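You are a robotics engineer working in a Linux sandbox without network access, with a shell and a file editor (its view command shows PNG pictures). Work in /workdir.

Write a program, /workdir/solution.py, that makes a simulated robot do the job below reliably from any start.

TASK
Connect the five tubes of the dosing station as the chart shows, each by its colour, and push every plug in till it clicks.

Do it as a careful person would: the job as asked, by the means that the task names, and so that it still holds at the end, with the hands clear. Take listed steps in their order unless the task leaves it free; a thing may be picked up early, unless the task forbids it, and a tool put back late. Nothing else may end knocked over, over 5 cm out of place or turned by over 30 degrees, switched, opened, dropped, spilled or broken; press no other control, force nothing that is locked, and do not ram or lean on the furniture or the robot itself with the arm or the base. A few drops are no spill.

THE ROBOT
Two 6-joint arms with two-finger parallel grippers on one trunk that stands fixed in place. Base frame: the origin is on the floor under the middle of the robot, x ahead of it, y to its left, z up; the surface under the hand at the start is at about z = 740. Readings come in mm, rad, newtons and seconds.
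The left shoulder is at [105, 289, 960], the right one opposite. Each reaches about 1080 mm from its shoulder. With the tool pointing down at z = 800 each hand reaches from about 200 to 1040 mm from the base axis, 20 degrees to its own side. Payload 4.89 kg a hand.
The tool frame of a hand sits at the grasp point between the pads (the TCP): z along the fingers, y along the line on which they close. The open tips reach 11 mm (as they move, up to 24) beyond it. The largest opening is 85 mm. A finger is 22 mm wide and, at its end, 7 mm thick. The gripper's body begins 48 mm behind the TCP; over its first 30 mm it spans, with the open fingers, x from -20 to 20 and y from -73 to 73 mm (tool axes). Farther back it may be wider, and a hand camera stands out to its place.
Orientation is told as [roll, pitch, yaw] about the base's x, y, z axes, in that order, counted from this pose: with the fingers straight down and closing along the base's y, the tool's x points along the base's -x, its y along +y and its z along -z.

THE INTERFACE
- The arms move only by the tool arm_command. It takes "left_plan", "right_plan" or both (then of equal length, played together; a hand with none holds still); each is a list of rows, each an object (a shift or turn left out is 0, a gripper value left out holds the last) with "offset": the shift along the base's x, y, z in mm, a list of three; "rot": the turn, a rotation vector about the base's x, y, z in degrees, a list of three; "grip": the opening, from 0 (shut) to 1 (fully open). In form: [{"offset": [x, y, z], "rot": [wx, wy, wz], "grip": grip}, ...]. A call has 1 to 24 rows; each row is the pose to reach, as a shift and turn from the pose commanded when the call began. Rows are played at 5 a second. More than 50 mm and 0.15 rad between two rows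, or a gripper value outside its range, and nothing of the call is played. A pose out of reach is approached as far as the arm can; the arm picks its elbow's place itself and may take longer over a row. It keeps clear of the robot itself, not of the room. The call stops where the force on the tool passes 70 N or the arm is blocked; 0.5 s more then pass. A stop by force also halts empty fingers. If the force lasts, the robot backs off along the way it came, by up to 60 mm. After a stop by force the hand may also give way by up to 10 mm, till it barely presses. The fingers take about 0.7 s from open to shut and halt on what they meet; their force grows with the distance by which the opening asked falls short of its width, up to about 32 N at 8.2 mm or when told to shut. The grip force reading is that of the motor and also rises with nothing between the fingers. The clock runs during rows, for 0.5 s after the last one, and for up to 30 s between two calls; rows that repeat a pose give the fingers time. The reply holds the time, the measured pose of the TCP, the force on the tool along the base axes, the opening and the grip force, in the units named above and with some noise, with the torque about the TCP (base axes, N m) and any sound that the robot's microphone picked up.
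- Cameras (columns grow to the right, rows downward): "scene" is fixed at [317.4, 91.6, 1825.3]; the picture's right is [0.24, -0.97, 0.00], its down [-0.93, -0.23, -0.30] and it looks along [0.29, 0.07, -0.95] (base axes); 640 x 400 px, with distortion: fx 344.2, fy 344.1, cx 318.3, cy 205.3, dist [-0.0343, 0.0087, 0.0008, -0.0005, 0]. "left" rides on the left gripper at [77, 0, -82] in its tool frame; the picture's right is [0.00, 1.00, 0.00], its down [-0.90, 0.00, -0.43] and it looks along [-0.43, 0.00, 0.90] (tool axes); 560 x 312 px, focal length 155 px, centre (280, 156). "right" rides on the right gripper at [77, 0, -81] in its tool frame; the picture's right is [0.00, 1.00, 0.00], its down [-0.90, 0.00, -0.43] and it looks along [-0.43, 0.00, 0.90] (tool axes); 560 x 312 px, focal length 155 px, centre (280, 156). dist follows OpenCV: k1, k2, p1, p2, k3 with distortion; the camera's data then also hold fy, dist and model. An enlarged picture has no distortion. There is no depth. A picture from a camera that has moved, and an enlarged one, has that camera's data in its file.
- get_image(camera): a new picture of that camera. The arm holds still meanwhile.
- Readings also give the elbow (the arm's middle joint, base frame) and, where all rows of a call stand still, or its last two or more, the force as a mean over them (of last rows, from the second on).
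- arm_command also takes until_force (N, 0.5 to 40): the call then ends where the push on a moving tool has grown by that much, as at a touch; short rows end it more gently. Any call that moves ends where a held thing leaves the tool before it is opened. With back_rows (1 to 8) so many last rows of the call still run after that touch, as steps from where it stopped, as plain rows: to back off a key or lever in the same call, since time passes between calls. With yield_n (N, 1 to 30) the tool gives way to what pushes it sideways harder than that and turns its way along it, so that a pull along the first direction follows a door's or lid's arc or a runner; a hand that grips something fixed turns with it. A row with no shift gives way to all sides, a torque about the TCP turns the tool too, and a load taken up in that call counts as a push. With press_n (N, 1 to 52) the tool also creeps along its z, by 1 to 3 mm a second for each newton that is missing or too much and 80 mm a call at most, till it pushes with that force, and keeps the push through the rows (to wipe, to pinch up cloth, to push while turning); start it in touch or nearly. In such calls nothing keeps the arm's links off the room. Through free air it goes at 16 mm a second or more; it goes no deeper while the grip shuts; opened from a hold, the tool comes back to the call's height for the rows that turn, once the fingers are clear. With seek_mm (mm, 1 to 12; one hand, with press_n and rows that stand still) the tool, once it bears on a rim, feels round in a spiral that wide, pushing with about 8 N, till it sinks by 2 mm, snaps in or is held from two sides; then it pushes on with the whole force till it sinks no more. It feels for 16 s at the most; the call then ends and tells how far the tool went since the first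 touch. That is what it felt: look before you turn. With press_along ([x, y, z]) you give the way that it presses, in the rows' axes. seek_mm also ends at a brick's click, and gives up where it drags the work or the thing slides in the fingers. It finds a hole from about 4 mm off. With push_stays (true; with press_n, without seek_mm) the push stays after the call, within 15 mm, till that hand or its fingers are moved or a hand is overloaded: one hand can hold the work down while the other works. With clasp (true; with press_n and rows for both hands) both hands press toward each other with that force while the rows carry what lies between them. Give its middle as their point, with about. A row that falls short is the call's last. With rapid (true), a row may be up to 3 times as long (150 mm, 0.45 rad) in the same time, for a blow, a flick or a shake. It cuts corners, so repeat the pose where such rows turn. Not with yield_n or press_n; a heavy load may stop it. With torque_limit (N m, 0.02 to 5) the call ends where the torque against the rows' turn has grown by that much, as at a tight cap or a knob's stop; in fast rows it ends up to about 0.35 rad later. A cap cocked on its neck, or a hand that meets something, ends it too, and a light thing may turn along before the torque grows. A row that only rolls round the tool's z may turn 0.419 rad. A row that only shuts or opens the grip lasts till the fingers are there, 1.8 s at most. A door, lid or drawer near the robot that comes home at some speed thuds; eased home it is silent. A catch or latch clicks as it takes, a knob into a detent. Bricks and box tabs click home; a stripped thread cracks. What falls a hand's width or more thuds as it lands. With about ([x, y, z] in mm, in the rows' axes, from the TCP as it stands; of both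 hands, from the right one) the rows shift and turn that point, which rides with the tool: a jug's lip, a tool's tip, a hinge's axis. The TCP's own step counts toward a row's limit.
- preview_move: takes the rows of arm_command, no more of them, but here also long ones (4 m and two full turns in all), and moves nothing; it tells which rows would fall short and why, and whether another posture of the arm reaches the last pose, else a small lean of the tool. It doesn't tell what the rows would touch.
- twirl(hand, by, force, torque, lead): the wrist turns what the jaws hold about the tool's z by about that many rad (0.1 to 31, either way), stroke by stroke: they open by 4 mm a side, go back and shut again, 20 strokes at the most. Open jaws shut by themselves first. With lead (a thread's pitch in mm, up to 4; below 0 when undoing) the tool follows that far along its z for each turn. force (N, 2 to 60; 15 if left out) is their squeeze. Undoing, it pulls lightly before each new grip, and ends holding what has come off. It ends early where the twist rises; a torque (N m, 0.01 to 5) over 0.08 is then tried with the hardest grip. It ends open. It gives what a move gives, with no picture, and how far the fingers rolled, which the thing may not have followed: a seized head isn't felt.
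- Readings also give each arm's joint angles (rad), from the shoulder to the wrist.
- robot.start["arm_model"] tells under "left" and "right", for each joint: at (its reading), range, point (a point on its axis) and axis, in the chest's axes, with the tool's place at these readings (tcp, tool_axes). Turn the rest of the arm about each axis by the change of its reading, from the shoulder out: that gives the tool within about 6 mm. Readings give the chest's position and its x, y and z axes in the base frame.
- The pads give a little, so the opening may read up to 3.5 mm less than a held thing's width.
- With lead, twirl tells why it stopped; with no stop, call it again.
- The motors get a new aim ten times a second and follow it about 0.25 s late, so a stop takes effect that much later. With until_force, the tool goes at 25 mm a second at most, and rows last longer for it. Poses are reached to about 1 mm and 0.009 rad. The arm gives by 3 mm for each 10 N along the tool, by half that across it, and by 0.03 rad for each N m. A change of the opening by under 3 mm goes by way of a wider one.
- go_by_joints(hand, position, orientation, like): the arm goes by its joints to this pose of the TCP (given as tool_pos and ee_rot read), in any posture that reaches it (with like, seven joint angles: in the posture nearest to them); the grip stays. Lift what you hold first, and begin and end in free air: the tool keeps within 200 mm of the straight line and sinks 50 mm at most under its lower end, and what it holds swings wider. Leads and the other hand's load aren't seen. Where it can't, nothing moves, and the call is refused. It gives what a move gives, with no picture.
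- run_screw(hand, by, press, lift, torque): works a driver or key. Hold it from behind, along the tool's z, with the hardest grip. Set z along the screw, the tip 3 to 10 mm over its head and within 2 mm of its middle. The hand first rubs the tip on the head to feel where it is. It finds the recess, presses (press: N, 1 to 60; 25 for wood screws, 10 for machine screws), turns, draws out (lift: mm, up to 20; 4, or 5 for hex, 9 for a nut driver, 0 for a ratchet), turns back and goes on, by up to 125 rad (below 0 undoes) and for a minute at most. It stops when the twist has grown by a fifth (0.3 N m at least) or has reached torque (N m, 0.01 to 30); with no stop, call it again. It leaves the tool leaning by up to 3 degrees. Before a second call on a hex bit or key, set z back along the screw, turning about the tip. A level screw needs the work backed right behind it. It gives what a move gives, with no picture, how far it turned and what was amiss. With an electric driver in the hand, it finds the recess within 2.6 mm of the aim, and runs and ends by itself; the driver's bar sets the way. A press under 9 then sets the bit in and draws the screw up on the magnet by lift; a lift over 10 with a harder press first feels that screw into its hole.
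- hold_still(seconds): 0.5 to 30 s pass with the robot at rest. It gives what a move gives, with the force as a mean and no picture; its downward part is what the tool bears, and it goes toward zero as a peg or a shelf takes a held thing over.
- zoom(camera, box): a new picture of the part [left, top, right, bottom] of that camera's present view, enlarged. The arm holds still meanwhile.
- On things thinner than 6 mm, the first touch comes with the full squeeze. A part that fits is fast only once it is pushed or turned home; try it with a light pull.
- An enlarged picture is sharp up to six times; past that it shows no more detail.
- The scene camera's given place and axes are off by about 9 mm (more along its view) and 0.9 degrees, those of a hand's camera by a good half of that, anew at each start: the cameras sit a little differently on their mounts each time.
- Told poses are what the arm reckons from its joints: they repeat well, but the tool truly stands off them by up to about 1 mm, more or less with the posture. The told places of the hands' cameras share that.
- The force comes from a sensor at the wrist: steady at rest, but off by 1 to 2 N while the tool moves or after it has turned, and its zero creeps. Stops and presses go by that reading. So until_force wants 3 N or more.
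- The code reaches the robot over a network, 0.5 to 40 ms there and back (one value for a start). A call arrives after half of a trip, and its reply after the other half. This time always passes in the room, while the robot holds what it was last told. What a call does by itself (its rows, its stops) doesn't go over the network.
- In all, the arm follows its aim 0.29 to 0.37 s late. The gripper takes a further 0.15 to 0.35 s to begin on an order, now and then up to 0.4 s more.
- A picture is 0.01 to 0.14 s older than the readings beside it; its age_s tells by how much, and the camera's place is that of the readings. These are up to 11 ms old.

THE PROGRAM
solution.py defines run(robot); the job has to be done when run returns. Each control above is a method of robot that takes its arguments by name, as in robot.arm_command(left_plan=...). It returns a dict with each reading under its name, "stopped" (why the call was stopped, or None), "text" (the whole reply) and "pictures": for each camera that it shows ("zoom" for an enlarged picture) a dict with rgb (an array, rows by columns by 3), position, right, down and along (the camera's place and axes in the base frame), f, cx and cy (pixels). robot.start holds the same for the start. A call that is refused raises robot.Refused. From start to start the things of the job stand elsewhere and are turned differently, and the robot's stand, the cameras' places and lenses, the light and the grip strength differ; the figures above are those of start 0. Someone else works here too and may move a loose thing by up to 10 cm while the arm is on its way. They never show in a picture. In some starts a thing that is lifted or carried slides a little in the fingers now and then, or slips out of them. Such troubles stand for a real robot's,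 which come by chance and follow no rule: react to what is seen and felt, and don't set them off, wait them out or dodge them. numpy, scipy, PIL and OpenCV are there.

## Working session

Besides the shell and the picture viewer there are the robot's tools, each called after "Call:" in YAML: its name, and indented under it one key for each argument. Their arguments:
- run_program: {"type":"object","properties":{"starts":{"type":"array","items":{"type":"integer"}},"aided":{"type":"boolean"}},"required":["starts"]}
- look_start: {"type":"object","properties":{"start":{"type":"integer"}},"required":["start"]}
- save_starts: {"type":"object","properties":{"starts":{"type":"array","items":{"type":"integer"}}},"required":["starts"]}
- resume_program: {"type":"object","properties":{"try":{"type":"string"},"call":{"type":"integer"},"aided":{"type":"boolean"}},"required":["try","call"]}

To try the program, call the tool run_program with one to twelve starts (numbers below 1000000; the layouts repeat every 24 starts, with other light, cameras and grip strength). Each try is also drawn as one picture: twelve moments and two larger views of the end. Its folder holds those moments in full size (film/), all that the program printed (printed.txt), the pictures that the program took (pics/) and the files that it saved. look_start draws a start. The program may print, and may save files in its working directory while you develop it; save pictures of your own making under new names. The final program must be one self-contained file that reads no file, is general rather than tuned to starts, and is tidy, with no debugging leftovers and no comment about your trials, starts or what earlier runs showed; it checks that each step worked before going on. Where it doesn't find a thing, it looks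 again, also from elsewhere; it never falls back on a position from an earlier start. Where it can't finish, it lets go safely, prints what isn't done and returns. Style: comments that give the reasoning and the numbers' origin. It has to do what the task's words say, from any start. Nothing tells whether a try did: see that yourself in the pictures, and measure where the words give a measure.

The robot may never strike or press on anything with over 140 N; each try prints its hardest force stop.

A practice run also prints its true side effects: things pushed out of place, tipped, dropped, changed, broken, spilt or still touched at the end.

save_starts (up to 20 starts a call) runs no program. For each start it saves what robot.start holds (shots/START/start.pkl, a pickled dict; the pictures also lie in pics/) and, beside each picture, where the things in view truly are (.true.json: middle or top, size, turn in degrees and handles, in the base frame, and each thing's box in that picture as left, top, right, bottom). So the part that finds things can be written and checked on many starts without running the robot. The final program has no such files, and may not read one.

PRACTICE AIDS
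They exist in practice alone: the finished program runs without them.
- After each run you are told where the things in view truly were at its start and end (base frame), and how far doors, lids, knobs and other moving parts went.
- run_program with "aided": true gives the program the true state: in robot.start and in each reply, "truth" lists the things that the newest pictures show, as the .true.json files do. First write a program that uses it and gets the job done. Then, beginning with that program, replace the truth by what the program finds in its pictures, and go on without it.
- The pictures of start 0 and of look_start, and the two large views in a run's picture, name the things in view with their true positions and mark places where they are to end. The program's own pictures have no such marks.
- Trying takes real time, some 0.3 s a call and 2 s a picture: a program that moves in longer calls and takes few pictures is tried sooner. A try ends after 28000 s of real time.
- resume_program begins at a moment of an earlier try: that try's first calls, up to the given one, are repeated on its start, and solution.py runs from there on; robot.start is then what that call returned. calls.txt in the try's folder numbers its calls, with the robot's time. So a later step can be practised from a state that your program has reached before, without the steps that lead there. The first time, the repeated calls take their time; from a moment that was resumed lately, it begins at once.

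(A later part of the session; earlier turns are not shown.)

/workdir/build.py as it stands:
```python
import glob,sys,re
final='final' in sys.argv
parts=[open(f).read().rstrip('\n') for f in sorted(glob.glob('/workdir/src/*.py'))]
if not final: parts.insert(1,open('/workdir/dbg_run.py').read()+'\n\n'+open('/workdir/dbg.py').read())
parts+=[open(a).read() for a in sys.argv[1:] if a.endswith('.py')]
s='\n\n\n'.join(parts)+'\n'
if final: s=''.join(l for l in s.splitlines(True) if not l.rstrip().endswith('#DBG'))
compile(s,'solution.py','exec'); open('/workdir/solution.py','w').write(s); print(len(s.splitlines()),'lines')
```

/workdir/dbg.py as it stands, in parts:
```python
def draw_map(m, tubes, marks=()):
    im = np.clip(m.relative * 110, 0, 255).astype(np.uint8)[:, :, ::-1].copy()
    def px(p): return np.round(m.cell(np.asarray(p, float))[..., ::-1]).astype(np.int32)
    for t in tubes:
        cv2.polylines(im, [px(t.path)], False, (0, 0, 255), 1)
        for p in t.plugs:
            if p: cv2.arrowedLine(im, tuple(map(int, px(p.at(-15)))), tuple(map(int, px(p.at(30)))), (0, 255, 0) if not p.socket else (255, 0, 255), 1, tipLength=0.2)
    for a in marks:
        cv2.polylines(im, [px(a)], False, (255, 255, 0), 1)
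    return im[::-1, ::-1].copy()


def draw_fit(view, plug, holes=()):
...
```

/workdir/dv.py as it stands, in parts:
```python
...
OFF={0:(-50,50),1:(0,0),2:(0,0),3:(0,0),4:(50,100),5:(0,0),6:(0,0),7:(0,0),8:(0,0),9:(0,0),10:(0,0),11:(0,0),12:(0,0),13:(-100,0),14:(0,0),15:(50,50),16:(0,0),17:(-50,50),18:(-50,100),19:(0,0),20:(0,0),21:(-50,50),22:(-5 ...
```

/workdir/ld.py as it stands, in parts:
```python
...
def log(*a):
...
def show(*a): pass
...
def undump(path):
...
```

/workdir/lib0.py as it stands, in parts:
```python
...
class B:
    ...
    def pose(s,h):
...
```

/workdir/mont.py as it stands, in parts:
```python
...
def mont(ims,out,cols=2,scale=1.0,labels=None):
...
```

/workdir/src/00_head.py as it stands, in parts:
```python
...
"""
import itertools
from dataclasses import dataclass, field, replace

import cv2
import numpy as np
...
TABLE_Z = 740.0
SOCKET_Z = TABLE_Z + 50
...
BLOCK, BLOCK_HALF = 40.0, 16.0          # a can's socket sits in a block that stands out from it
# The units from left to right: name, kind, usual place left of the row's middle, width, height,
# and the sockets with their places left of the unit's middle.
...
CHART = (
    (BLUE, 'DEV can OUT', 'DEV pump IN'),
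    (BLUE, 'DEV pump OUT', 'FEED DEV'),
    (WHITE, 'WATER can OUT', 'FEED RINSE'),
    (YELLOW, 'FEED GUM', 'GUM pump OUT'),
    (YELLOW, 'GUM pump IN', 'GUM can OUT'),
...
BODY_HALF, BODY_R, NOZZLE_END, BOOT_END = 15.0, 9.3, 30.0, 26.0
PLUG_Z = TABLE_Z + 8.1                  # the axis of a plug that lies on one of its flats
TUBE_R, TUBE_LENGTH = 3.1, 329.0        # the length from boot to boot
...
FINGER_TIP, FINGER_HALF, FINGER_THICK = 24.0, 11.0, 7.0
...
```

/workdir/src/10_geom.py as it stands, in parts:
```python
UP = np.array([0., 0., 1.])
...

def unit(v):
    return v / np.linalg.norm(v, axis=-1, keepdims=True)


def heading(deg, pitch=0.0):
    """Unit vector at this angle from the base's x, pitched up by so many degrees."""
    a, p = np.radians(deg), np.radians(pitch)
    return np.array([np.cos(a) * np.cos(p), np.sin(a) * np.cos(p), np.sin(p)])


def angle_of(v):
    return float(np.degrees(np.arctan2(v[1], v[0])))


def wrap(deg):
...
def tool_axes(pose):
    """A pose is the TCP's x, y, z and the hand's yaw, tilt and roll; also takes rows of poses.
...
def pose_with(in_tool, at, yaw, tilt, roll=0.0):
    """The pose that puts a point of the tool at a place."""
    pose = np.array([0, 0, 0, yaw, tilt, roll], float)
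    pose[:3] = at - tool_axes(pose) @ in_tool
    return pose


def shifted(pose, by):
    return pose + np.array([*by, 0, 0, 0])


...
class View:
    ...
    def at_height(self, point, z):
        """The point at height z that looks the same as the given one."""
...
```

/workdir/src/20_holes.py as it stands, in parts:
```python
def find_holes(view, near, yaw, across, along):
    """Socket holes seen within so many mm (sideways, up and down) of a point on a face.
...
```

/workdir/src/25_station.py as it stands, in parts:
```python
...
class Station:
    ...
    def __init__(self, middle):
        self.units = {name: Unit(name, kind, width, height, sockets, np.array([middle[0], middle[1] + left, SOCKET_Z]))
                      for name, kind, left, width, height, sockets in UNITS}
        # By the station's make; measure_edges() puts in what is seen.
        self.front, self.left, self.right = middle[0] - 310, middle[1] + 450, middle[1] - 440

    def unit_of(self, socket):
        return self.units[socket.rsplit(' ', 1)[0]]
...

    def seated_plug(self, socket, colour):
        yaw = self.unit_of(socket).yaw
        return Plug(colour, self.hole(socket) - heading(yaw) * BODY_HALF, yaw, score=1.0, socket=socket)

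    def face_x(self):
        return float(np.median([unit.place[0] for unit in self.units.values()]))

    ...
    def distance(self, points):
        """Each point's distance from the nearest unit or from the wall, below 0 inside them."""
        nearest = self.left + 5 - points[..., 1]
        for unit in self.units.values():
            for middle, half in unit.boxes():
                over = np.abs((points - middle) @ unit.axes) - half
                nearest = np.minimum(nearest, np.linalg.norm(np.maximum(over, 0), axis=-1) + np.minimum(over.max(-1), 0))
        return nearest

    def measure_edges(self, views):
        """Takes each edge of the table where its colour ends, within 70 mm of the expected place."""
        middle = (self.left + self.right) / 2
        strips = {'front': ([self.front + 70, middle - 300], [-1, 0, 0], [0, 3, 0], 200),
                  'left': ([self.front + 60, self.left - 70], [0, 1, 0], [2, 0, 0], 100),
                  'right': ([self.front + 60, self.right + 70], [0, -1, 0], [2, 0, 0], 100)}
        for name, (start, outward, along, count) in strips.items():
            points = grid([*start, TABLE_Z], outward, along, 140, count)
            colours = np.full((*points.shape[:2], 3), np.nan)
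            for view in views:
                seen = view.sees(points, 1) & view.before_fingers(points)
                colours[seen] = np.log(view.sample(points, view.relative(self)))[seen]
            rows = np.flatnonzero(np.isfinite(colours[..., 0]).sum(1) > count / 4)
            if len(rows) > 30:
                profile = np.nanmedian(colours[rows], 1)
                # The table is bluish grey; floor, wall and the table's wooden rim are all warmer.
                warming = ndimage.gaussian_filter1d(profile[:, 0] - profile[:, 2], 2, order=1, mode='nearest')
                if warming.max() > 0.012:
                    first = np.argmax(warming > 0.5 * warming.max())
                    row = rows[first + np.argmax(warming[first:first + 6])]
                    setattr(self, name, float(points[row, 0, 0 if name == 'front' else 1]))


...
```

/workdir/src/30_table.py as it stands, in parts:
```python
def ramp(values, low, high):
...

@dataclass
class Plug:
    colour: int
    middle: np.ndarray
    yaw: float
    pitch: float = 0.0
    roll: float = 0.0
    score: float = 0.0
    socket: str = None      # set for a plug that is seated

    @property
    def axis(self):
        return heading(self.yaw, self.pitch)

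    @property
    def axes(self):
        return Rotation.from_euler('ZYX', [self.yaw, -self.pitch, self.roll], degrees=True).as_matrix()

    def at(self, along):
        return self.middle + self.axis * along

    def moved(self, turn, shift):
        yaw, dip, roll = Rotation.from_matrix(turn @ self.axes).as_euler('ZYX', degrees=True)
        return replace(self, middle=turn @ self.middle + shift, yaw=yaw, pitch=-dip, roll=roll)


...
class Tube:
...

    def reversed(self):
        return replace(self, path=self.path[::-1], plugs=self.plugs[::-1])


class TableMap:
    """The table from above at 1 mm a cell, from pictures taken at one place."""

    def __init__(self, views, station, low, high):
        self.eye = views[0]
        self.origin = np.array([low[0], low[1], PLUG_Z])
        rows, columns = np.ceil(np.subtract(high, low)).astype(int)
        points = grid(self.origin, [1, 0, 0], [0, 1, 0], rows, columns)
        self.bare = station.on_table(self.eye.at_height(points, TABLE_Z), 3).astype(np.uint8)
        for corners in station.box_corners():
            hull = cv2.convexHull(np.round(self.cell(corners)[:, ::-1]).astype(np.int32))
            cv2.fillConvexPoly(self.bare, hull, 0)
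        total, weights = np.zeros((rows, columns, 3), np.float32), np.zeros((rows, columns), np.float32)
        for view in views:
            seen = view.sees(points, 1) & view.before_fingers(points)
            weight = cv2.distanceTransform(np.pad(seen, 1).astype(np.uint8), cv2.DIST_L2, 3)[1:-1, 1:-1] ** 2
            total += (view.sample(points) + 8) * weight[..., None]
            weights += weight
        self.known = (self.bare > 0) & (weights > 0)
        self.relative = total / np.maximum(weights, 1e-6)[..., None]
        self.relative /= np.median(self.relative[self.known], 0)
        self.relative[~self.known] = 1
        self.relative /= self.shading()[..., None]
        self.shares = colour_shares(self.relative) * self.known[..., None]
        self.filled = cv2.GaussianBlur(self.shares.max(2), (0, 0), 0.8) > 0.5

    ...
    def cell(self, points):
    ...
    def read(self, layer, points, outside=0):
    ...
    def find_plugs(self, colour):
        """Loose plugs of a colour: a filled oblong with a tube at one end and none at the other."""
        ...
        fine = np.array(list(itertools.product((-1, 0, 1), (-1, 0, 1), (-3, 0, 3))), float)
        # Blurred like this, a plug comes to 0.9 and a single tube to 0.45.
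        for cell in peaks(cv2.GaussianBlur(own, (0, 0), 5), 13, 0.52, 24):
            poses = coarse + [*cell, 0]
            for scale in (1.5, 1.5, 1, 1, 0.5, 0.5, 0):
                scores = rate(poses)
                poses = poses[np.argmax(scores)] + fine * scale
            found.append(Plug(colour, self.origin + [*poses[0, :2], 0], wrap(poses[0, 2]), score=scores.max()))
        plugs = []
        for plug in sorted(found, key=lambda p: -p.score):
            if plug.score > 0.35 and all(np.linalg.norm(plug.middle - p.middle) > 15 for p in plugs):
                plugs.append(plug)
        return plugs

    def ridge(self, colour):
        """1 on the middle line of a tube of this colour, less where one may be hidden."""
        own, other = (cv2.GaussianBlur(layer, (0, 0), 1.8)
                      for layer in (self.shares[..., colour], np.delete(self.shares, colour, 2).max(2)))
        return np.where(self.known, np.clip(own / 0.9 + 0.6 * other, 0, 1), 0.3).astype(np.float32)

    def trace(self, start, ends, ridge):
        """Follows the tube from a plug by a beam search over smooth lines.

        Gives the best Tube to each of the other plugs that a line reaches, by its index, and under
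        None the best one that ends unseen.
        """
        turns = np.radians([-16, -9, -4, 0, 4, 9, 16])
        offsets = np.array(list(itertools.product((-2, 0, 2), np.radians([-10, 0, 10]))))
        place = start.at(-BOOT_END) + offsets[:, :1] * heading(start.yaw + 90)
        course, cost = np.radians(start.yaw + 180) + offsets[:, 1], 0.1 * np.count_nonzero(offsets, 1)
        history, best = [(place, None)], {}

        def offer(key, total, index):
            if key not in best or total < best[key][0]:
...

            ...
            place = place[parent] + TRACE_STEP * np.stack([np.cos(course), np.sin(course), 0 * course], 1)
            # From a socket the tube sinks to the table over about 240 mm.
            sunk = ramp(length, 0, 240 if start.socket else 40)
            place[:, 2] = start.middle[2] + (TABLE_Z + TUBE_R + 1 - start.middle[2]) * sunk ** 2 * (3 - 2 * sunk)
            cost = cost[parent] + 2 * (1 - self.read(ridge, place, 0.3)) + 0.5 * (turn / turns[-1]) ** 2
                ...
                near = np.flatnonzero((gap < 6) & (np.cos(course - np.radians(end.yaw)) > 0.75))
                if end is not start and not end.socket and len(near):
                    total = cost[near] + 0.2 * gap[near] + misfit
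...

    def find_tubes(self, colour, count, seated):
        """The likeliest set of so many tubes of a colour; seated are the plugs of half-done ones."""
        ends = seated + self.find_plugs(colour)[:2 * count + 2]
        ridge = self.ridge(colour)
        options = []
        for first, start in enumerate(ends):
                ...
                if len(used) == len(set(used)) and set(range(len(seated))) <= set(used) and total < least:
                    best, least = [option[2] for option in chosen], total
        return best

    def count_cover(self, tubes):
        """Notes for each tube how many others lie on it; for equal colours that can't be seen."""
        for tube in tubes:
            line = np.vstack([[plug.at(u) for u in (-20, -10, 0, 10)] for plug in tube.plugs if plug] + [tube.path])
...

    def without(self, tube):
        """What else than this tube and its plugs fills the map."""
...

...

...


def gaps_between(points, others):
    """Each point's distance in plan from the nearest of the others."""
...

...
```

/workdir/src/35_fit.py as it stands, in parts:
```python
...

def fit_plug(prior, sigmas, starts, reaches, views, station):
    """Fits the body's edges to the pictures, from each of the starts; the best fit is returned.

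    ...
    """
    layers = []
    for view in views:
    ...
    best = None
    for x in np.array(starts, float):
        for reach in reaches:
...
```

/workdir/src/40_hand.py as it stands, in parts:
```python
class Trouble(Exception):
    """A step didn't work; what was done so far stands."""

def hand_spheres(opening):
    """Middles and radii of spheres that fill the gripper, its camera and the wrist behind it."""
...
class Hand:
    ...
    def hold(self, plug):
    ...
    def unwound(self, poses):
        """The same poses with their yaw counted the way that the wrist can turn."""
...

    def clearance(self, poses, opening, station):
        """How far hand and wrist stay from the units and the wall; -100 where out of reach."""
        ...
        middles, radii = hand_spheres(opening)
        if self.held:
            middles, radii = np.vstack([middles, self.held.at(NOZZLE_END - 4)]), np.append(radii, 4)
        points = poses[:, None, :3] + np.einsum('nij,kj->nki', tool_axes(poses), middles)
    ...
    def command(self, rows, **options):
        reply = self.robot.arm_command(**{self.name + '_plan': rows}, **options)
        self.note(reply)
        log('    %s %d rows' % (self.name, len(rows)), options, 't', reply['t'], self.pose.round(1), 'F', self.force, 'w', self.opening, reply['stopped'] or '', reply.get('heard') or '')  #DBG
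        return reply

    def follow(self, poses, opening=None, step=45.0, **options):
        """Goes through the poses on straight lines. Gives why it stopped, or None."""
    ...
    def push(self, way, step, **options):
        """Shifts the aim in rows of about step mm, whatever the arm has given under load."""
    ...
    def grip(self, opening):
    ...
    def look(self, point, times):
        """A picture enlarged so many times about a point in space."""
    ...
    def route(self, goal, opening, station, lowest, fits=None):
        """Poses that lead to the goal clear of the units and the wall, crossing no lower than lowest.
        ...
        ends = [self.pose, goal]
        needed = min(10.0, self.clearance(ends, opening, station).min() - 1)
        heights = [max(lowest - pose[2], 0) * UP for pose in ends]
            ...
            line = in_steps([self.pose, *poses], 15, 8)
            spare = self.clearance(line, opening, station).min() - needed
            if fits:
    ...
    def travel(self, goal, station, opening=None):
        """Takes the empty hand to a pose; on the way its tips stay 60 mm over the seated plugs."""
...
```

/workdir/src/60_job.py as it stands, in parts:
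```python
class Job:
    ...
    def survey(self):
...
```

```bash
cd /workdir && python - <<'E'
import re
def sub(f,a,b):
    s=open(f).read(); assert s.count(a)==1,(f,a,s.count(a)); open(f,'w').write(s.replace(a,b))
g='src/10_geom.py'
sub(g,'''    a, p = np.radians(deg), np.radians(pitch)
    return np.array([np.cos(a) * np.cos(p), np.sin(a) * np.cos(p), np.sin(p)])''','''    a, p = np.broadcast_arrays(np.radians(deg), np.radians(pitch))
    return np.stack([np.cos(a) * np.cos(p), np.sin(a) * np.cos(p), np.sin(p)], -1)''')
sub(g,'''    return float(np.degrees(np.arctan2(v[1], v[0])))''','''    return np.degrees(np.arctan2(v[..., 1], v[..., 0]))''')
sub(g,'''def unit(v):
    return v / np.linalg.norm(v, axis=-1, keepdims=True)
''','''def norm(v):
    return np.linalg.norm(v, axis=-1)


def unit(v):
    return v / norm(v)[..., None]


def lack(value, wanted):
    return np.maximum(wanted - value, 0)
''')
sub(g,'''    pose = np.array([0, 0, 0, yaw, tilt, roll], float)
    pose[:3] = at - tool_axes(pose) @ in_tool
    return pose


def shifted(pose, by):
    return pose + np.array([*by, 0, 0, 0])
''','''    pose = np.stack(np.broadcast_arrays(*np.asarray(at, float).T, yaw, tilt, roll), -1)
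    return shifted(pose, -tool_axes(pose) @ in_tool)


def shifted(pose, by):
    return pose + np.concatenate([by, np.zeros_like(by)], -1)


def backed(pose, by):
    """The pose drawn back along the fingers."""
    return shifted(pose, -np.asarray(by)[..., None] * tool_axes(pose)[..., 2])
''')
s='src/25_station.py'
sub(s,'''middle[1] + 450, middle[1] - 440
''','''middle[1] + 450, middle[1] - 440
        self.seated = set()     # the sockets that hold their plug
''')
sub(s,'''    def seated_plug(self, socket, colour):
        yaw = self.unit_of(socket).yaw
''','''    def seated_plug(self, socket):
        colour = next(link[0] for link in CHART if socket in link)
        yaw = self.unit_of(socket).yaw
''')
sub(s,'''    def face_x(self):''','''    def links(self, colour, plugged):
        """The chart's pairs of sockets of this colour of which so many hold their plug."""
        return [link[1:] for link in CHART if link[0] == colour and len(self.seated.intersection(link)) == plugged]

    def face_x(self):''')
sub(s,"nearest = self.left + 5 - points[..., 1]","nearest = self.left + WALL_GAP - points[..., 1]")
sub('src/00_head.py',"# The units from left","WALL_GAP = 23.0                         # from the table's left edge to the wall\n# The units from left")
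t='src/30_table.py'
sub(t,'''    def reversed(self):
        return replace(self, path=self.path[::-1], plugs=self.plugs[::-1])
''','''    @property
    def anchor(self):
        """The last plug, if it is seated."""
        return self.plugs[1] if self.plugs[1] and self.plugs[1].socket else None

    def reversed(self):
        return replace(self, path=self.path[::-1], plugs=self.plugs[::-1])

    def spheres(self):
        """Rows of middle and radius that fill the tube and its plugs."""
        parts = ((-21, 5), (-9, BODY_R), (0, BODY_R), (9, BODY_R), (21, 3.5), (27, 3.5))
        return np.array([[*point, TUBE_R] for point in self.path]
                        + [[*plug.at(along), r] for plug in self.plugs if plug for along, r in parts])
''')
sub(t,'''    def __init__(self, views, station, low, high):
        self.eye = views[0]
        self.origin = np.array([low[0], low[1], PLUG_Z])
        rows, columns = np.ceil(np.subtract(high, low)).astype(int)
''','''    def __init__(self, views, station):
        self.eye = views[0]
        self.seated = [station.seated_plug(socket) for socket in station.seated]
        self.origin = np.array([station.front - 20, station.right - 10, PLUG_Z])
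        rows, columns = int(station.face_x() - station.front + 80), int(station.left - station.right + 20)
''')
sub(t,'''        plugs = []
        for plug in sorted(found, key=lambda p: -p.score):
            if plug.score > 0.35 and all(np.linalg.norm(plug.middle - p.middle) > 15 for p in plugs):
                plugs.append(plug)
        return plugs
''','''        plugs = []
        for plug in sorted(found, key=lambda p: -p.score):
            known = [p for p in plugs + self.seated if p.colour == colour]
            if plug.score > 0.35 and all(norm(self.cell(plug.middle) - self.cell(p.middle)) > (24 if p.socket else 15)
                                         for p in known):
                plugs.append(plug)
        return plugs
''')
sub(t,'''    def ridge(self, colour):
        """1 on the middle line of a tube of this colour, less where one may be hidden."""
        own, other = (cv2.GaussianBlur(layer, (0, 0), 1.8)
                      for layer in (self.shares[..., colour], np.delete(self.shares, colour, 2).max(2)))
        return np.where(self.known, np.clip(own / 0.9 + 0.6 * other, 0, 1), 0.3).astype(np.float32)
''','''    def ridge(self, colour, known_tubes):
        """1 on the middle line of a new tube of this colour, less where one may be hidden."""
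        own, other = (cv2.GaussianBlur(layer, (0, 0), 1.8)
                      for layer in (self.shares[..., colour], np.delete(self.shares, colour, 2).max(2)))
        ridge = np.where(self.known, np.clip(own / 0.9 + 0.6 * other, 0, 1), 0.3)
        return np.where(self.drawn(known_tubes, 0), np.minimum(ridge, 0.5), ridge).astype(np.float32)

    def drawn(self, tubes, margin):
        """The cells that these tubes cover."""
        cells = np.zeros(self.known.shape, np.uint8)
        for tube in tubes:
            lines = [(tube.path, TUBE_R)]
            for plug in filter(None, tube.plugs):
                lines += [([plug.at(-BOOT_END), plug.at(NOZZLE_END)], 4), ([plug.at(-10), plug.at(10)], BODY_R)]
            for points, r in lines:
                line = np.round(self.cell(points)[:, ::-1]).astype(np.int32)
                cv2.polylines(cells, [line], False, 1, round(2 * (r + margin)))
        return cells > 0
''')
sub(t,'''            # From a socket the tube sinks to the table over about 240 mm.
            sunk = ramp(length, 0, 240 if start.socket else 40)
''','''            # From a socket the tube sinks to the table over about 240 mm; a finished one stays in the air.
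            sunk = ramp(min(length, TUBE_LENGTH - length) if is_loop else length, 0, 240 if start.socket else 40)
''')
sub(t,'''        history, best = [(place, None)], {}
''','''        history, best = [(place, None)], {}
        is_loop = start.socket and start not in ends
''')
sub(t,"if end is not start and not end.socket and len(near):","if end is not start and (is_loop or not end.socket) and len(near):")
sub(t,'''    def find_tubes(self, colour, count, seated):
        """The likeliest set of so many tubes of a colour; seated are the plugs of half-done ones."""
        ends = seated + self.find_plugs(colour)[:2 * count + 2]
        ridge = self.ridge(colour)
''','''    def find_tubes(self, colour, count, seated, loops):
        """The likeliest set of so many tubes of a colour; seated are the plugs of half-done ones."""
        ends = seated + self.find_plugs(colour)[:2 * count + 2]
        ridge = self.ridge(colour, loops)
''')
sub(t,'''                    best, least = [option[2] for option in chosen], total
        return best
''','''                    best, least = [option[2] for option in chosen], total
        # A line without an end is apt to stray onto another tube, so it is traced again with those known.
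        whole = [tube for tube in best if tube.plugs[1]]
        ridge = self.ridge(colour, loops + whole)
        return whole + [self.trace(tube.plugs[0], tube.plugs[:1], ridge)[None] for tube in best if not tube.plugs[1]]
''')
s_=open(t).read()
a=s_.index("    def without(self, tube):"); b=s_.index("def gaps_between")
s_=s_[:a].rstrip()+"\n\n\n"+s_[b:]
s_=s_.replace("@dataclass\nclass Plug","@dataclass(eq=False)\nclass Plug").replace("@dataclass\nclass Tube","@dataclass(eq=False)\nclass Tube")
open(t,'w').write(s_)
h='src/40_hand.py'
sub(h,'''    def clearance(self, poses, opening, station):''','''    def clearance(self, poses, opening, station, with_plug=False):''')
sub(h,"        if self.held:\n            middles,","        if with_plug and self.held:\n            middles,")
sub(h,"self.clearance(ends, opening, station).min() - 1","self.clearance(ends, opening, station, True).min() - 1")
sub(h,"self.clearance(line, opening, station).min() - needed","self.clearance(line, opening, station, True).min() - needed")
sub(h,'''        reply = self.robot.arm_command(**{self.name + '_plan': rows}, **options)
''','''        try:
            reply = self.robot.arm_command(**{self.name + '_plan': rows}, **options)
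        except self.robot.Refused as why:
            raise Trouble('a move was refused: %s' % why) from why
''')
E
cat > src/32_survey.py <<'E'
class Survey:
    """The tubes that are still to connect, the finished loops, and all that is in the fingers' way."""

    def __init__(self, views, station):
        self.table = table = TableMap(views, station)
        self.tubes, self.loops = [], []
        for colour in COLOURS:
            loops = []
            for link in station.links(colour, 2):
                first, last = map(station.seated_plug, link)
                traced = table.trace(first, [last], table.ridge(colour, loops))
                loops += [traced[0]] if 0 in traced else []
            anchors = [station.seated_plug(socket) for link in station.links(colour, 1)
                       for socket in station.seated.intersection(link)]
            count = len(anchors) + len(station.links(colour, 0))
            self.tubes += table.find_tubes(colour, count, anchors, loops) if count else []
            self.loops += loops
        table.count_cover(self.tubes)
        unexplained = ndimage.binary_opening(table.filled & ~table.drawn(self.tubes + self.loops, 3), np.ones((3, 3)))
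        cells = 3 * np.argwhere(unexplained[::3, ::3])
        self.clutter = np.column_stack([table.origin[:2] + cells, np.tile([PLUG_Z, 1.5], (len(cells), 1))])

    def obstacles(self, tube):
        """Spheres that fill everything but this tube; each tube's end may come first."""
        others = [other for other in self.tubes + self.loops if set(other.plugs) != set(tube.plugs)]
        return np.vstack([self.clutter] + [other.spheres() for other in others])

    def doubtful(self):
        """The sockets that should hold a plug, but from which no tube is seen to come."""
        table = self.table
        return [plug.socket for plug in table.seated
                if table.read(table.ridge(plug.colour, []), [plug.at(-u) for u in range(20, 45, 3)]).mean() < 0.4]
E
cat > t_map.py <<'E'
from ld import *
from mont import mont
import time,sys
ims=[]
for f in sys.argv[1:]:
    D=undump(f); st,V=D[:2]
    if not hasattr(st,'seated'): st.seated=set(D[2]) if len(D)==3 else set()
    t=time.time(); S=Survey(V,st)
    print(f[5:-11],'%.1fs'%(time.time()-t),[(t.colour,len(t.path)*5-5,round(t.cost)) for t in S.tubes+S.loops],S.doubtful(),len(S.clutter))
    ims.append(draw_map(S))
mont(ims,'v/a.png',2,0.75)
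E
python - <<'E'
s=open('/workdir/dbg.py').read()
s=s.replace("def draw_map(m, tubes, marks=()):\n","def draw_map(survey, marks=()):\n    m, tubes = survey.table, survey.tubes + survey.loops\n")
s=s.replace("    for a in marks:\n","    for p in survey.clutter:\n        cv2.circle(im, tuple(map(int, px(p[:3]))), 1, (255, 0, 255), -1)\n    for a in marks:\n")
open('/workdir/dbg.py','w').write(s)
E
ls runs/009_start*/*survey.pkl | awk -F/ '{print $2}' | uniq -c
python t_map.py runs/008_start{11,18}/d001_survey.pkl $(ls runs/009_start3/*survey.pkl | sed -n '4p;7p;10p;13p') $(ls runs/009_start10/*survey.pkl | sed -n '5p;8p;13p') $(ls runs/009_start5/*survey.pkl | sed -n '3p;6p') $(ls runs/009_start22/*survey.pkl | sed -n '6p')
```

```text
     14 009_start10
     14 009_start22
     14 009_start3
     14 009_start5
008_start11/d001 6.6s [(0, 330, 11), (0, 295, 13), (1, 325, 25), (2, 325, 8), (2, 325, 10)] [] 0
008_start18/d001 6.7s [(0, 330, 3), (0, 325, 5), (1, 330, 24), (2, 325, 23), (2, 325, 29)] [] 9
009_start3/d019 6.2s [(0, 325, 4), (0, 325, 5), (1, 325, 30), (2, 320, 17), (2, 315, 10)] [] 0
009_start3/d037 4.8s [(0, 325, 5), (1, 325, 30), (0, 325, 5), (2, 315, 10), (2, 315, 9)] [] 0
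009_start3/d055 4.4s [(1, 320, 18), (0, 325, 5), (0, 320, 7), (2, 315, 10), (2, 315, 9)] [] 0
009_start3/d072 5.0s [(1, 320, 13), (0, 325, 5), (0, 310, 9), (2, 315, 10), (2, 315, 9)] [] 0
009_start10/d025 6.3s [(1, 325, 30), (2, 330, 14), (2, 325, 11), (0, 320, 6), (0, 320, 9)] [] 0
009_start10/d043 3.4s [(1, 325, 31), (2, 320, 21), (0, 315, 7), (0, 320, 9), (2, 320, 12)] [] 0
009_start10/d073 3.2s [(1, 325, 18), (0, 315, 6), (0, 310, 10), (2, 315, 16), (2, 320, 11)] [] 38
009_start5/d013 3.7s [(0, 325, 3), (0, 325, 3), (2, 80, 24), (2, 315, 12)] [] 19
009_start5/d028 3.3s [(0, 325, 3), (2, 80, 24), (0, 320, 9), (2, 315, 12)] [] 21
009_start22/d027 6.3s [(0, 325, 3), (1, 325, 33), (2, 320, 10), (2, 325, 13), (0, 315, 7)] [] 0
```

View /workdir/v/a.png

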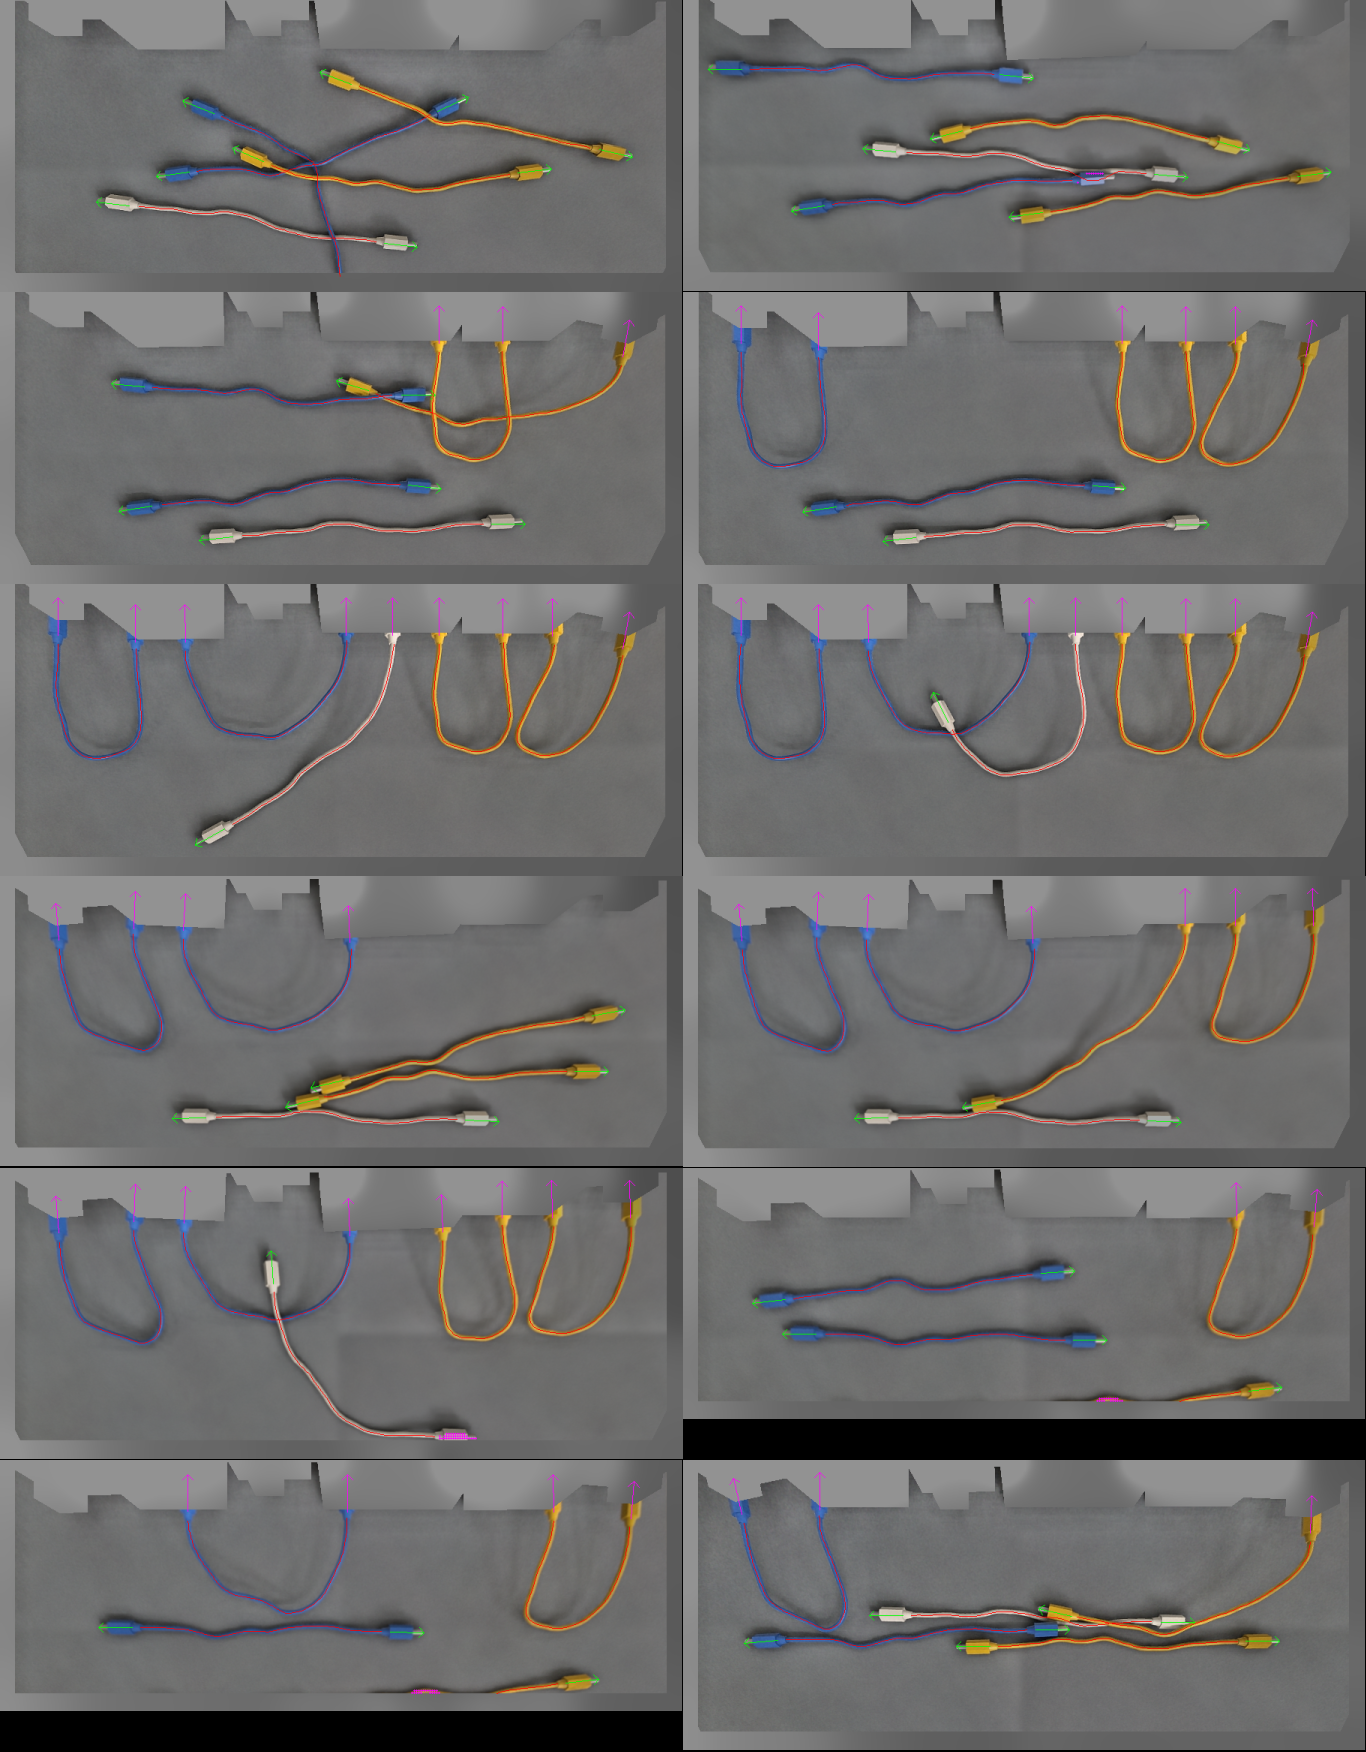

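```bash
cd /workdir && cat > ed.py <<'E'
def sub(f,a,b):
    f='/workdir/src/'+f; s=open(f).read(); assert s.count(a)==1,(f,a,s.count(a)); open(f,'w').write(s.replace(a,b))
def between(f,a,b,new):
    f='/workdir/src/'+f; s=open(f).read(); i=s.index(a); j=s.index(b,i) if b else len(s); open(f,'w').write(s[:i]+new+s[j:])
E
python - <<'E'
from ed import *
sub('25_station.py','''                warming = ndimage.gaussian_filter1d(profile[:, 0] - profile[:, 2], 2, order=1, mode='nearest')
''','''                # So is a yellow tube along the edge, but the table's colour comes back behind it.
                warmth = ndimage.median_filter(profile[:, 0] - profile[:, 2], 31, mode='nearest')
                warming = ndimage.gaussian_filter1d(warmth, 2, order=1, mode='nearest')
''')
from ld import *
from dv import OFF
for f in sorted(glob.glob('runs/00[789]_start*/d001_survey.pkl')):
    st,V=undump(f)[:2]; s=int(f.split('start')[1].split('/')[0]); o=OFF[s]
    old=(st.front,st.left,st.right); mid=(st.face_x(),130+o[1])
    st.front, st.left, st.right = mid[0] - 310, mid[1] + 450, mid[1] - 440
    st.measure_edges(V)
    print(s,(np.array(old)-[430+o[0],580+o[1],-310+o[1]]).round(),(np.array([st.front,st.left,st.right])-[430+o[0],580+o[1],-310+o[1]]).round(),end=' | ')
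E
cat > src/45_plugging.py <<'E'
GRIP_AT = -4.0          # so far behind the body's middle, the fingers end 7 mm before the unit's face
PLUG_OPENING = 25.0     # leaves 3 mm on each side of a plug
PLUG_WIDTHS = 13.5, 20.5  # the body is 16 mm across its flats and 18.6 across its corners
CARRY_Z = SOCKET_Z + 42  # a carried plug and the finger tips pass 20 mm over the seated plugs
SEATED_DEPTH = NOZZLE_END - BODY_HALF
SEATING_ROLLS = np.array([0, 8, -8, 15, -15, 22, 30])


def grip_pose(point, yaw, tilt, roll, opening):
    """The pose with the point between the pads and the tips 7 mm below it, but 1 mm off the table."""
    pose = pose_with([0, 0, FINGER_TIP], point, yaw, tilt, roll)
    x, y, z = tool_axes(pose)[..., 2, :].T
    lowest_corner = FINGER_HALF * np.abs(x) + (opening / 2 + FINGER_THICK) * np.abs(y)
    return backed(pose, np.minimum(pose[..., 2] + FINGER_TIP * z - TABLE_Z - 1 - lowest_corner, 7) / z)


def let_go(hand, opening):
    hand.held = None
    hand.grip(opening)
    hand.follow([backed(hand.pose, 70)])


def close_on(hand, pose, shut_to, widths):
    """Comes down to the pose and shuts the fingers; what they meet must be within the widths."""
    opening = hand.opening
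    hand.follow([backed(pose, 22)])
    hand.follow([pose], step=4, until_force=8)
    is_down = norm(hand.tcp - pose[:3]) < 5
    if is_down:
        hand.grip(shut_to)
    if not is_down or not widths[0] < hand.opening < widths[1]:
        log('grip failed', norm(hand.tcp - pose[:3]), hand.opening)  #DBG
        let_go(hand, opening)
        raise Trouble('the fingers met something else')


def pick_plug(hand, plug, pose, station):
    """Grips a plug from about the given pose, after two looks at it on the way down."""
    tilt, roll = pose[4:]
    hand.travel(backed(pose, 110), station, PLUG_OPENING)
    views = []
    # The first look finds the plug on the table; with the second, its height and lean are seen too.
    for times, sigmas, changes, above in ((5, [6, 6, 1, 12, 2, 5], {0: (0, -5, 5), 1: (0, -5, 5)}, 50),
                                          (4.5, [5, 5, 4, 10, 8, 15], {2: (0, 6), 5: (0, -20, 20)}, None)):
        views.append(hand.look(plug.middle, times))
        plug = fit_plug(plug, sigmas, changes, (4, 4, 2.5, 1.6, 1, 0.7, 0.7), views, station)
        log('seen', plug)  #DBG
        show('lying', draw_fit(views[-1], plug))  #DBG
        yaw = pose[3] + wrap(plug.yaw - pose[3])
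        pose = grip_pose(plug.at(GRIP_AT), yaw, np.clip(tilt + plug.pitch, 0, 28), roll, PLUG_OPENING)
        if plug.score < 0.25 or hand.clearance(pose, PLUG_OPENING, station)[0] < -1:
            raise Trouble('the plug is not where it was')
        if above:
            hand.follow([backed(pose, above)])
    close_on(hand, pose, 0, PLUG_WIDTHS)
    hand.hold(plug)
    # The pads bring it into their middle plane.
    hand.held = replace(hand.held, middle=hand.held.middle * [1, 0, 1], yaw=180.0, roll=180.0, score=0.0)


def seating_pose(hand, socket, gap, station):
    """The pose that holds the plug in line with its socket, with a gap before its nozzle.

    The hand is rolled as far as it must be to have room from there till the plug is home.
    """
    hole, yaw = station.hole(socket), station.unit_of(socket).yaw
    x, _, z = hand.held.axis
    tilt = np.degrees(np.arctan2(z, -x))
    poses = [hand.unwound(pose_with(hand.held.at(NOZZLE_END), hole - way * heading(yaw), yaw, tilt, SEATING_ROLLS))
             for way in (gap, 35, -SEATED_DEPTH)]
    rooms = np.min([hand.clearance(pose, PLUG_OPENING, station) for pose in poses], 0)
    best = np.argmax(np.minimum(rooms, 12) - 0.05 * np.abs(SEATING_ROLLS))
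    log('roll', SEATING_ROLLS[best], 'room', rooms[best])  #DBG
    if rooms[best] < -1:
        raise Trouble('the plug lies too badly in the fingers')
    return poses[0][best]


def look_at_held(hand, towards, station):
    """Measures how the plug lies in the fingers, where it may have slid or turned."""
    if not PLUG_WIDTHS[0] < hand.opening < PLUG_WIDTHS[1]:
        raise Trouble('the plug slipped out')
    view = hand.look((hand.plug().at(-BOOT_END) + towards) / 2, 3)
    reaches = (2, 1.4, 1, 0.7, 0.7)
    plug = fit_plug(hand.plug(), [1.5, 0.4, 1, 1, 3, 5], {}, reaches, [view], station)
    if not hand.held.score or plug.score < 0.75 * hand.held.score:
        # A narrow grip means that the pads lie on the flats, not on the corners.
        hand.held = replace(hand.held, middle=hand.held.middle * [1, 0, 1], yaw=180.0, roll=180.0)
        changes = {0: range(-12, 13, 3), 4: (0, -8, 8, -16, 16), 5: (0,) if hand.opening > 18.3 else (-25, 25)}
        plug = fit_plug(hand.plug(), [5, 0.4, 3, 1, 10, 25], changes, reaches, [view], station)
    if plug.score < 0.3:
        show('badheld', draw_fit(view, plug))  #DBG
        raise Trouble('the plug is not seen between the fingers')
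    hand.hold(plug)
    log('held', hand.held)  #DBG
    return view


def carry(hand, goal, anchor, station):
    """Takes the held plug to a pose; anchor is the tube's other plug if that is seated."""
    def slack(poses):
        # A tube leaves a boot straight for about 25 mm; where the plug lay it may have been nearly taut.
        ends = poses[:, :3] + tool_axes(poses) @ hand.held.at(-BOOT_END - 25)
        return TUBE_LENGTH - 42 - norm(ends - anchor.at(-BOOT_END - 25))[2:].max()

    height = CARRY_Z + hand.tcp[2] - hand.plug().middle[2]
    # Dragging a tube takes under 2 N; one that is caught must not pull at a unit.
    if hand.follow(hand.route(goal, hand.opening, station, height, slack if anchor else None), until_force=9):
        raise Trouble('the tube caught on something or slipped out')


def put_back(hand, pose, anchor, station):
    """Lays the held plug down at the pose that picked it up or, failing that, where the hand is."""
    if hand.opening > PLUG_WIDTHS[0]:
        with suppress(Trouble):
            carry(hand, shifted(pose, 20 * UP), anchor, station)
        hand.follow([shifted(hand.pose, (pose[2] + 1 - hand.tcp[2]) * UP)], step=5, until_force=5)
    let_go(hand, PLUG_OPENING)


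def line_up(hand, socket, station):
    """Looks at plug and hole together, twice, and brings the nozzle's end right before the hole."""
    unit_ = station.unit_of(socket)
    for gap, across in ((16, 14), (4, 4)):
        hole = station.hole(socket)
        view = look_at_held(hand, hole, station)
        seen = [view.at_height(point, SOCKET_Z) for point in find_holes(view, hole, unit_.yaw, across, across / 2)]
        show('aim', draw_fit(view, hand.plug(), seen))  #DBG
        if seen:
            log('hole off', seen[0] - hole)  #DBG
            unit_.place = unit_.place + seen[0] - hole
        elif gap > 10:
            raise Misplaced('the socket is not where it was')
        if hand.follow([seating_pose(hand, socket, gap, station)], step=10, until_force=9):
            raise Trouble('the plug met something before its socket')


def push_home(hand, socket, station):
    """Pushes till the latch clicks, which takes 10 to 13 N."""
    unit_ = station.unit_of(socket)
    hole, axis, rest = station.hole(socket), heading(unit_.yaw), hand.force

    def depth():
        log('depth', (hand.plug().at(NOZZLE_END) - hole) @ axis)  #DBG
        return (hand.plug().at(NOZZLE_END) - hole) @ axis

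    def clicks(reply):
        return 'snap' in str(reply.get('heard'))

    aside = hole - hand.plug().at(NOZZLE_END) + axis * depth()
    clicked = clicks(hand.push(axis * (8 - depth()) + 0.6 * aside, 1, until_force=8))
    if depth() < 4.5 and not clicked:
        clicked = clicks(hand.command([{}] * 3, press_n=16, seek_mm=4, press_along=axis.tolist()))
    for _ in range(4):
        load = hand.force - rest
        if clicked or depth() < 4.5 or -load @ axis > 26:
            break
        # The arm gives 0.15 mm a newton sideways; going most of that along eases a plug that rubs.
        way = axis * max(SEATED_DEPTH + 1.5 - depth(), 2) + 0.1 * (load - axis * (load @ axis))
        clicked = clicks(hand.push(way, 1, until_force=16))
    if not clicked:
        # Draws the plug out again; one that stays under a light pull has latched after all.
        hand.push(0.15 * (hand.force - rest), 2)
        hand.push(-axis * (depth() + 25), 2, until_force=7)
        if depth() < SEATED_DEPTH - 5:
            raise Trouble('the plug did not click')
    # What it went beyond its length, the unit has slid.
    unit_.place = unit_.place + axis * max(depth() - SEATED_DEPTH - 2, 0)
    station.seated.add(socket)
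    hand.push(0.15 * (hand.force - rest), 2)


def seat_plug(hand, tube, pose, socket, station):
    pick_plug(hand, tube.plugs[0], pose, station)
    picked_at = hand.pose
    try:
        carry(hand, seating_pose(hand, socket, 35, station), tube.anchor, station)
        line_up(hand, socket, station)
        push_home(hand, socket, station)
    except Trouble:
        put_back(hand, picked_at, tube.anchor, station)
        raise
    let_go(hand, 28)


def shift_tube(hand, pinch, way, opening, station):
    """Pinches a tube, takes it through the poses of the way and lays it down."""
    hand.travel(backed(pinch, 70), station, opening)
    # 3 mm short of the tube's width, the fingers squeeze with about a third of their force.
    close_on(hand, pinch, 2 * TUBE_R - 3, (0, 10))
    stopped = hand.follow(way[:-1], step=25, until_force=9)
    hand.follow([shifted(hand.pose, (way[-1][2] - hand.tcp[2]) * UP)], step=5, until_force=6)
    let_go(hand, 16)
    if stopped:
        raise Trouble('the tube caught on something or slipped out')
E
python - <<'E'
from ed import *
sub('35_fit.py','def fit_plug(prior, sigmas, starts, reaches, views, station):','def fit_plug(prior, sigmas, changes, reaches, views, station):')
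between('35_fit.py','    """Fits the body','    layers = []','''    """Fits the body's edges to the pictures, from several starts; the best fit is returned.

    sigmas tell how far the prior may be off: along, to the left, up, in yaw, pitch and roll.
    changes hold, by these six places, the values to start from. Each round seeks edges within its
    reach: beyond 2 mm the colour's outline, else any sharp edge. The score is the share of the
    edges that were found where they should be.
    """
''')
sub('35_fit.py','for x in np.array(starts, float):','for x in np.array(list(itertools.product(*(changes.get(k, [0]) for k in range(6)))), float):')
sub('00_head.py','import itertools\n','import itertools\nfrom collections import Counter\nfrom contextlib import suppress\n')
sub('40_hand.py','''def hand_spheres''','''class Misplaced(Trouble):
    """A unit has to be looked for again."""


def hand_spheres''')
E
```

```text
15 [ 0. -2. -2.] [ 1. -2. -2.] | 0 [ 2. -3. -3.] [ 1. -4. -4.] | 11 [-0. -4. -3.] [ 0. -5. -3.] | 12 [0. 2. 2.] [-0.  1.  2.] | 13 [-0.  0.  0.] [-1.  0.  0.] | 17 [-0. -0. -0.] [-0.  0.  0.] | 18 [ 0.  0. -1.] [0. 0. 0.] | 19 [ 0. -0. -0.] [1. 0. 0.] | 2 [ 0. -2. -1.] [ 0. -2. -1.] | 22 [ 0. -2. -1.] [ 0. -2.  0.] | 4 [0. 1. 1.] [0. 1. 1.] | 7 [-1. -1.  0.] [-0. -1.  0.] | 9 [ 0. -2. -2.] [ 0. -1. -1.] | 10 [ 0. -2. -3.] [ 0. -1. -1.] | 22 [-1. -1. -0.] [ 0. -1.  0.] | 3 [ 1. -2. -1.] [1. 0. 0.] | 5 [54.  0.  0.] [-1.  0.  0.] | 
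```

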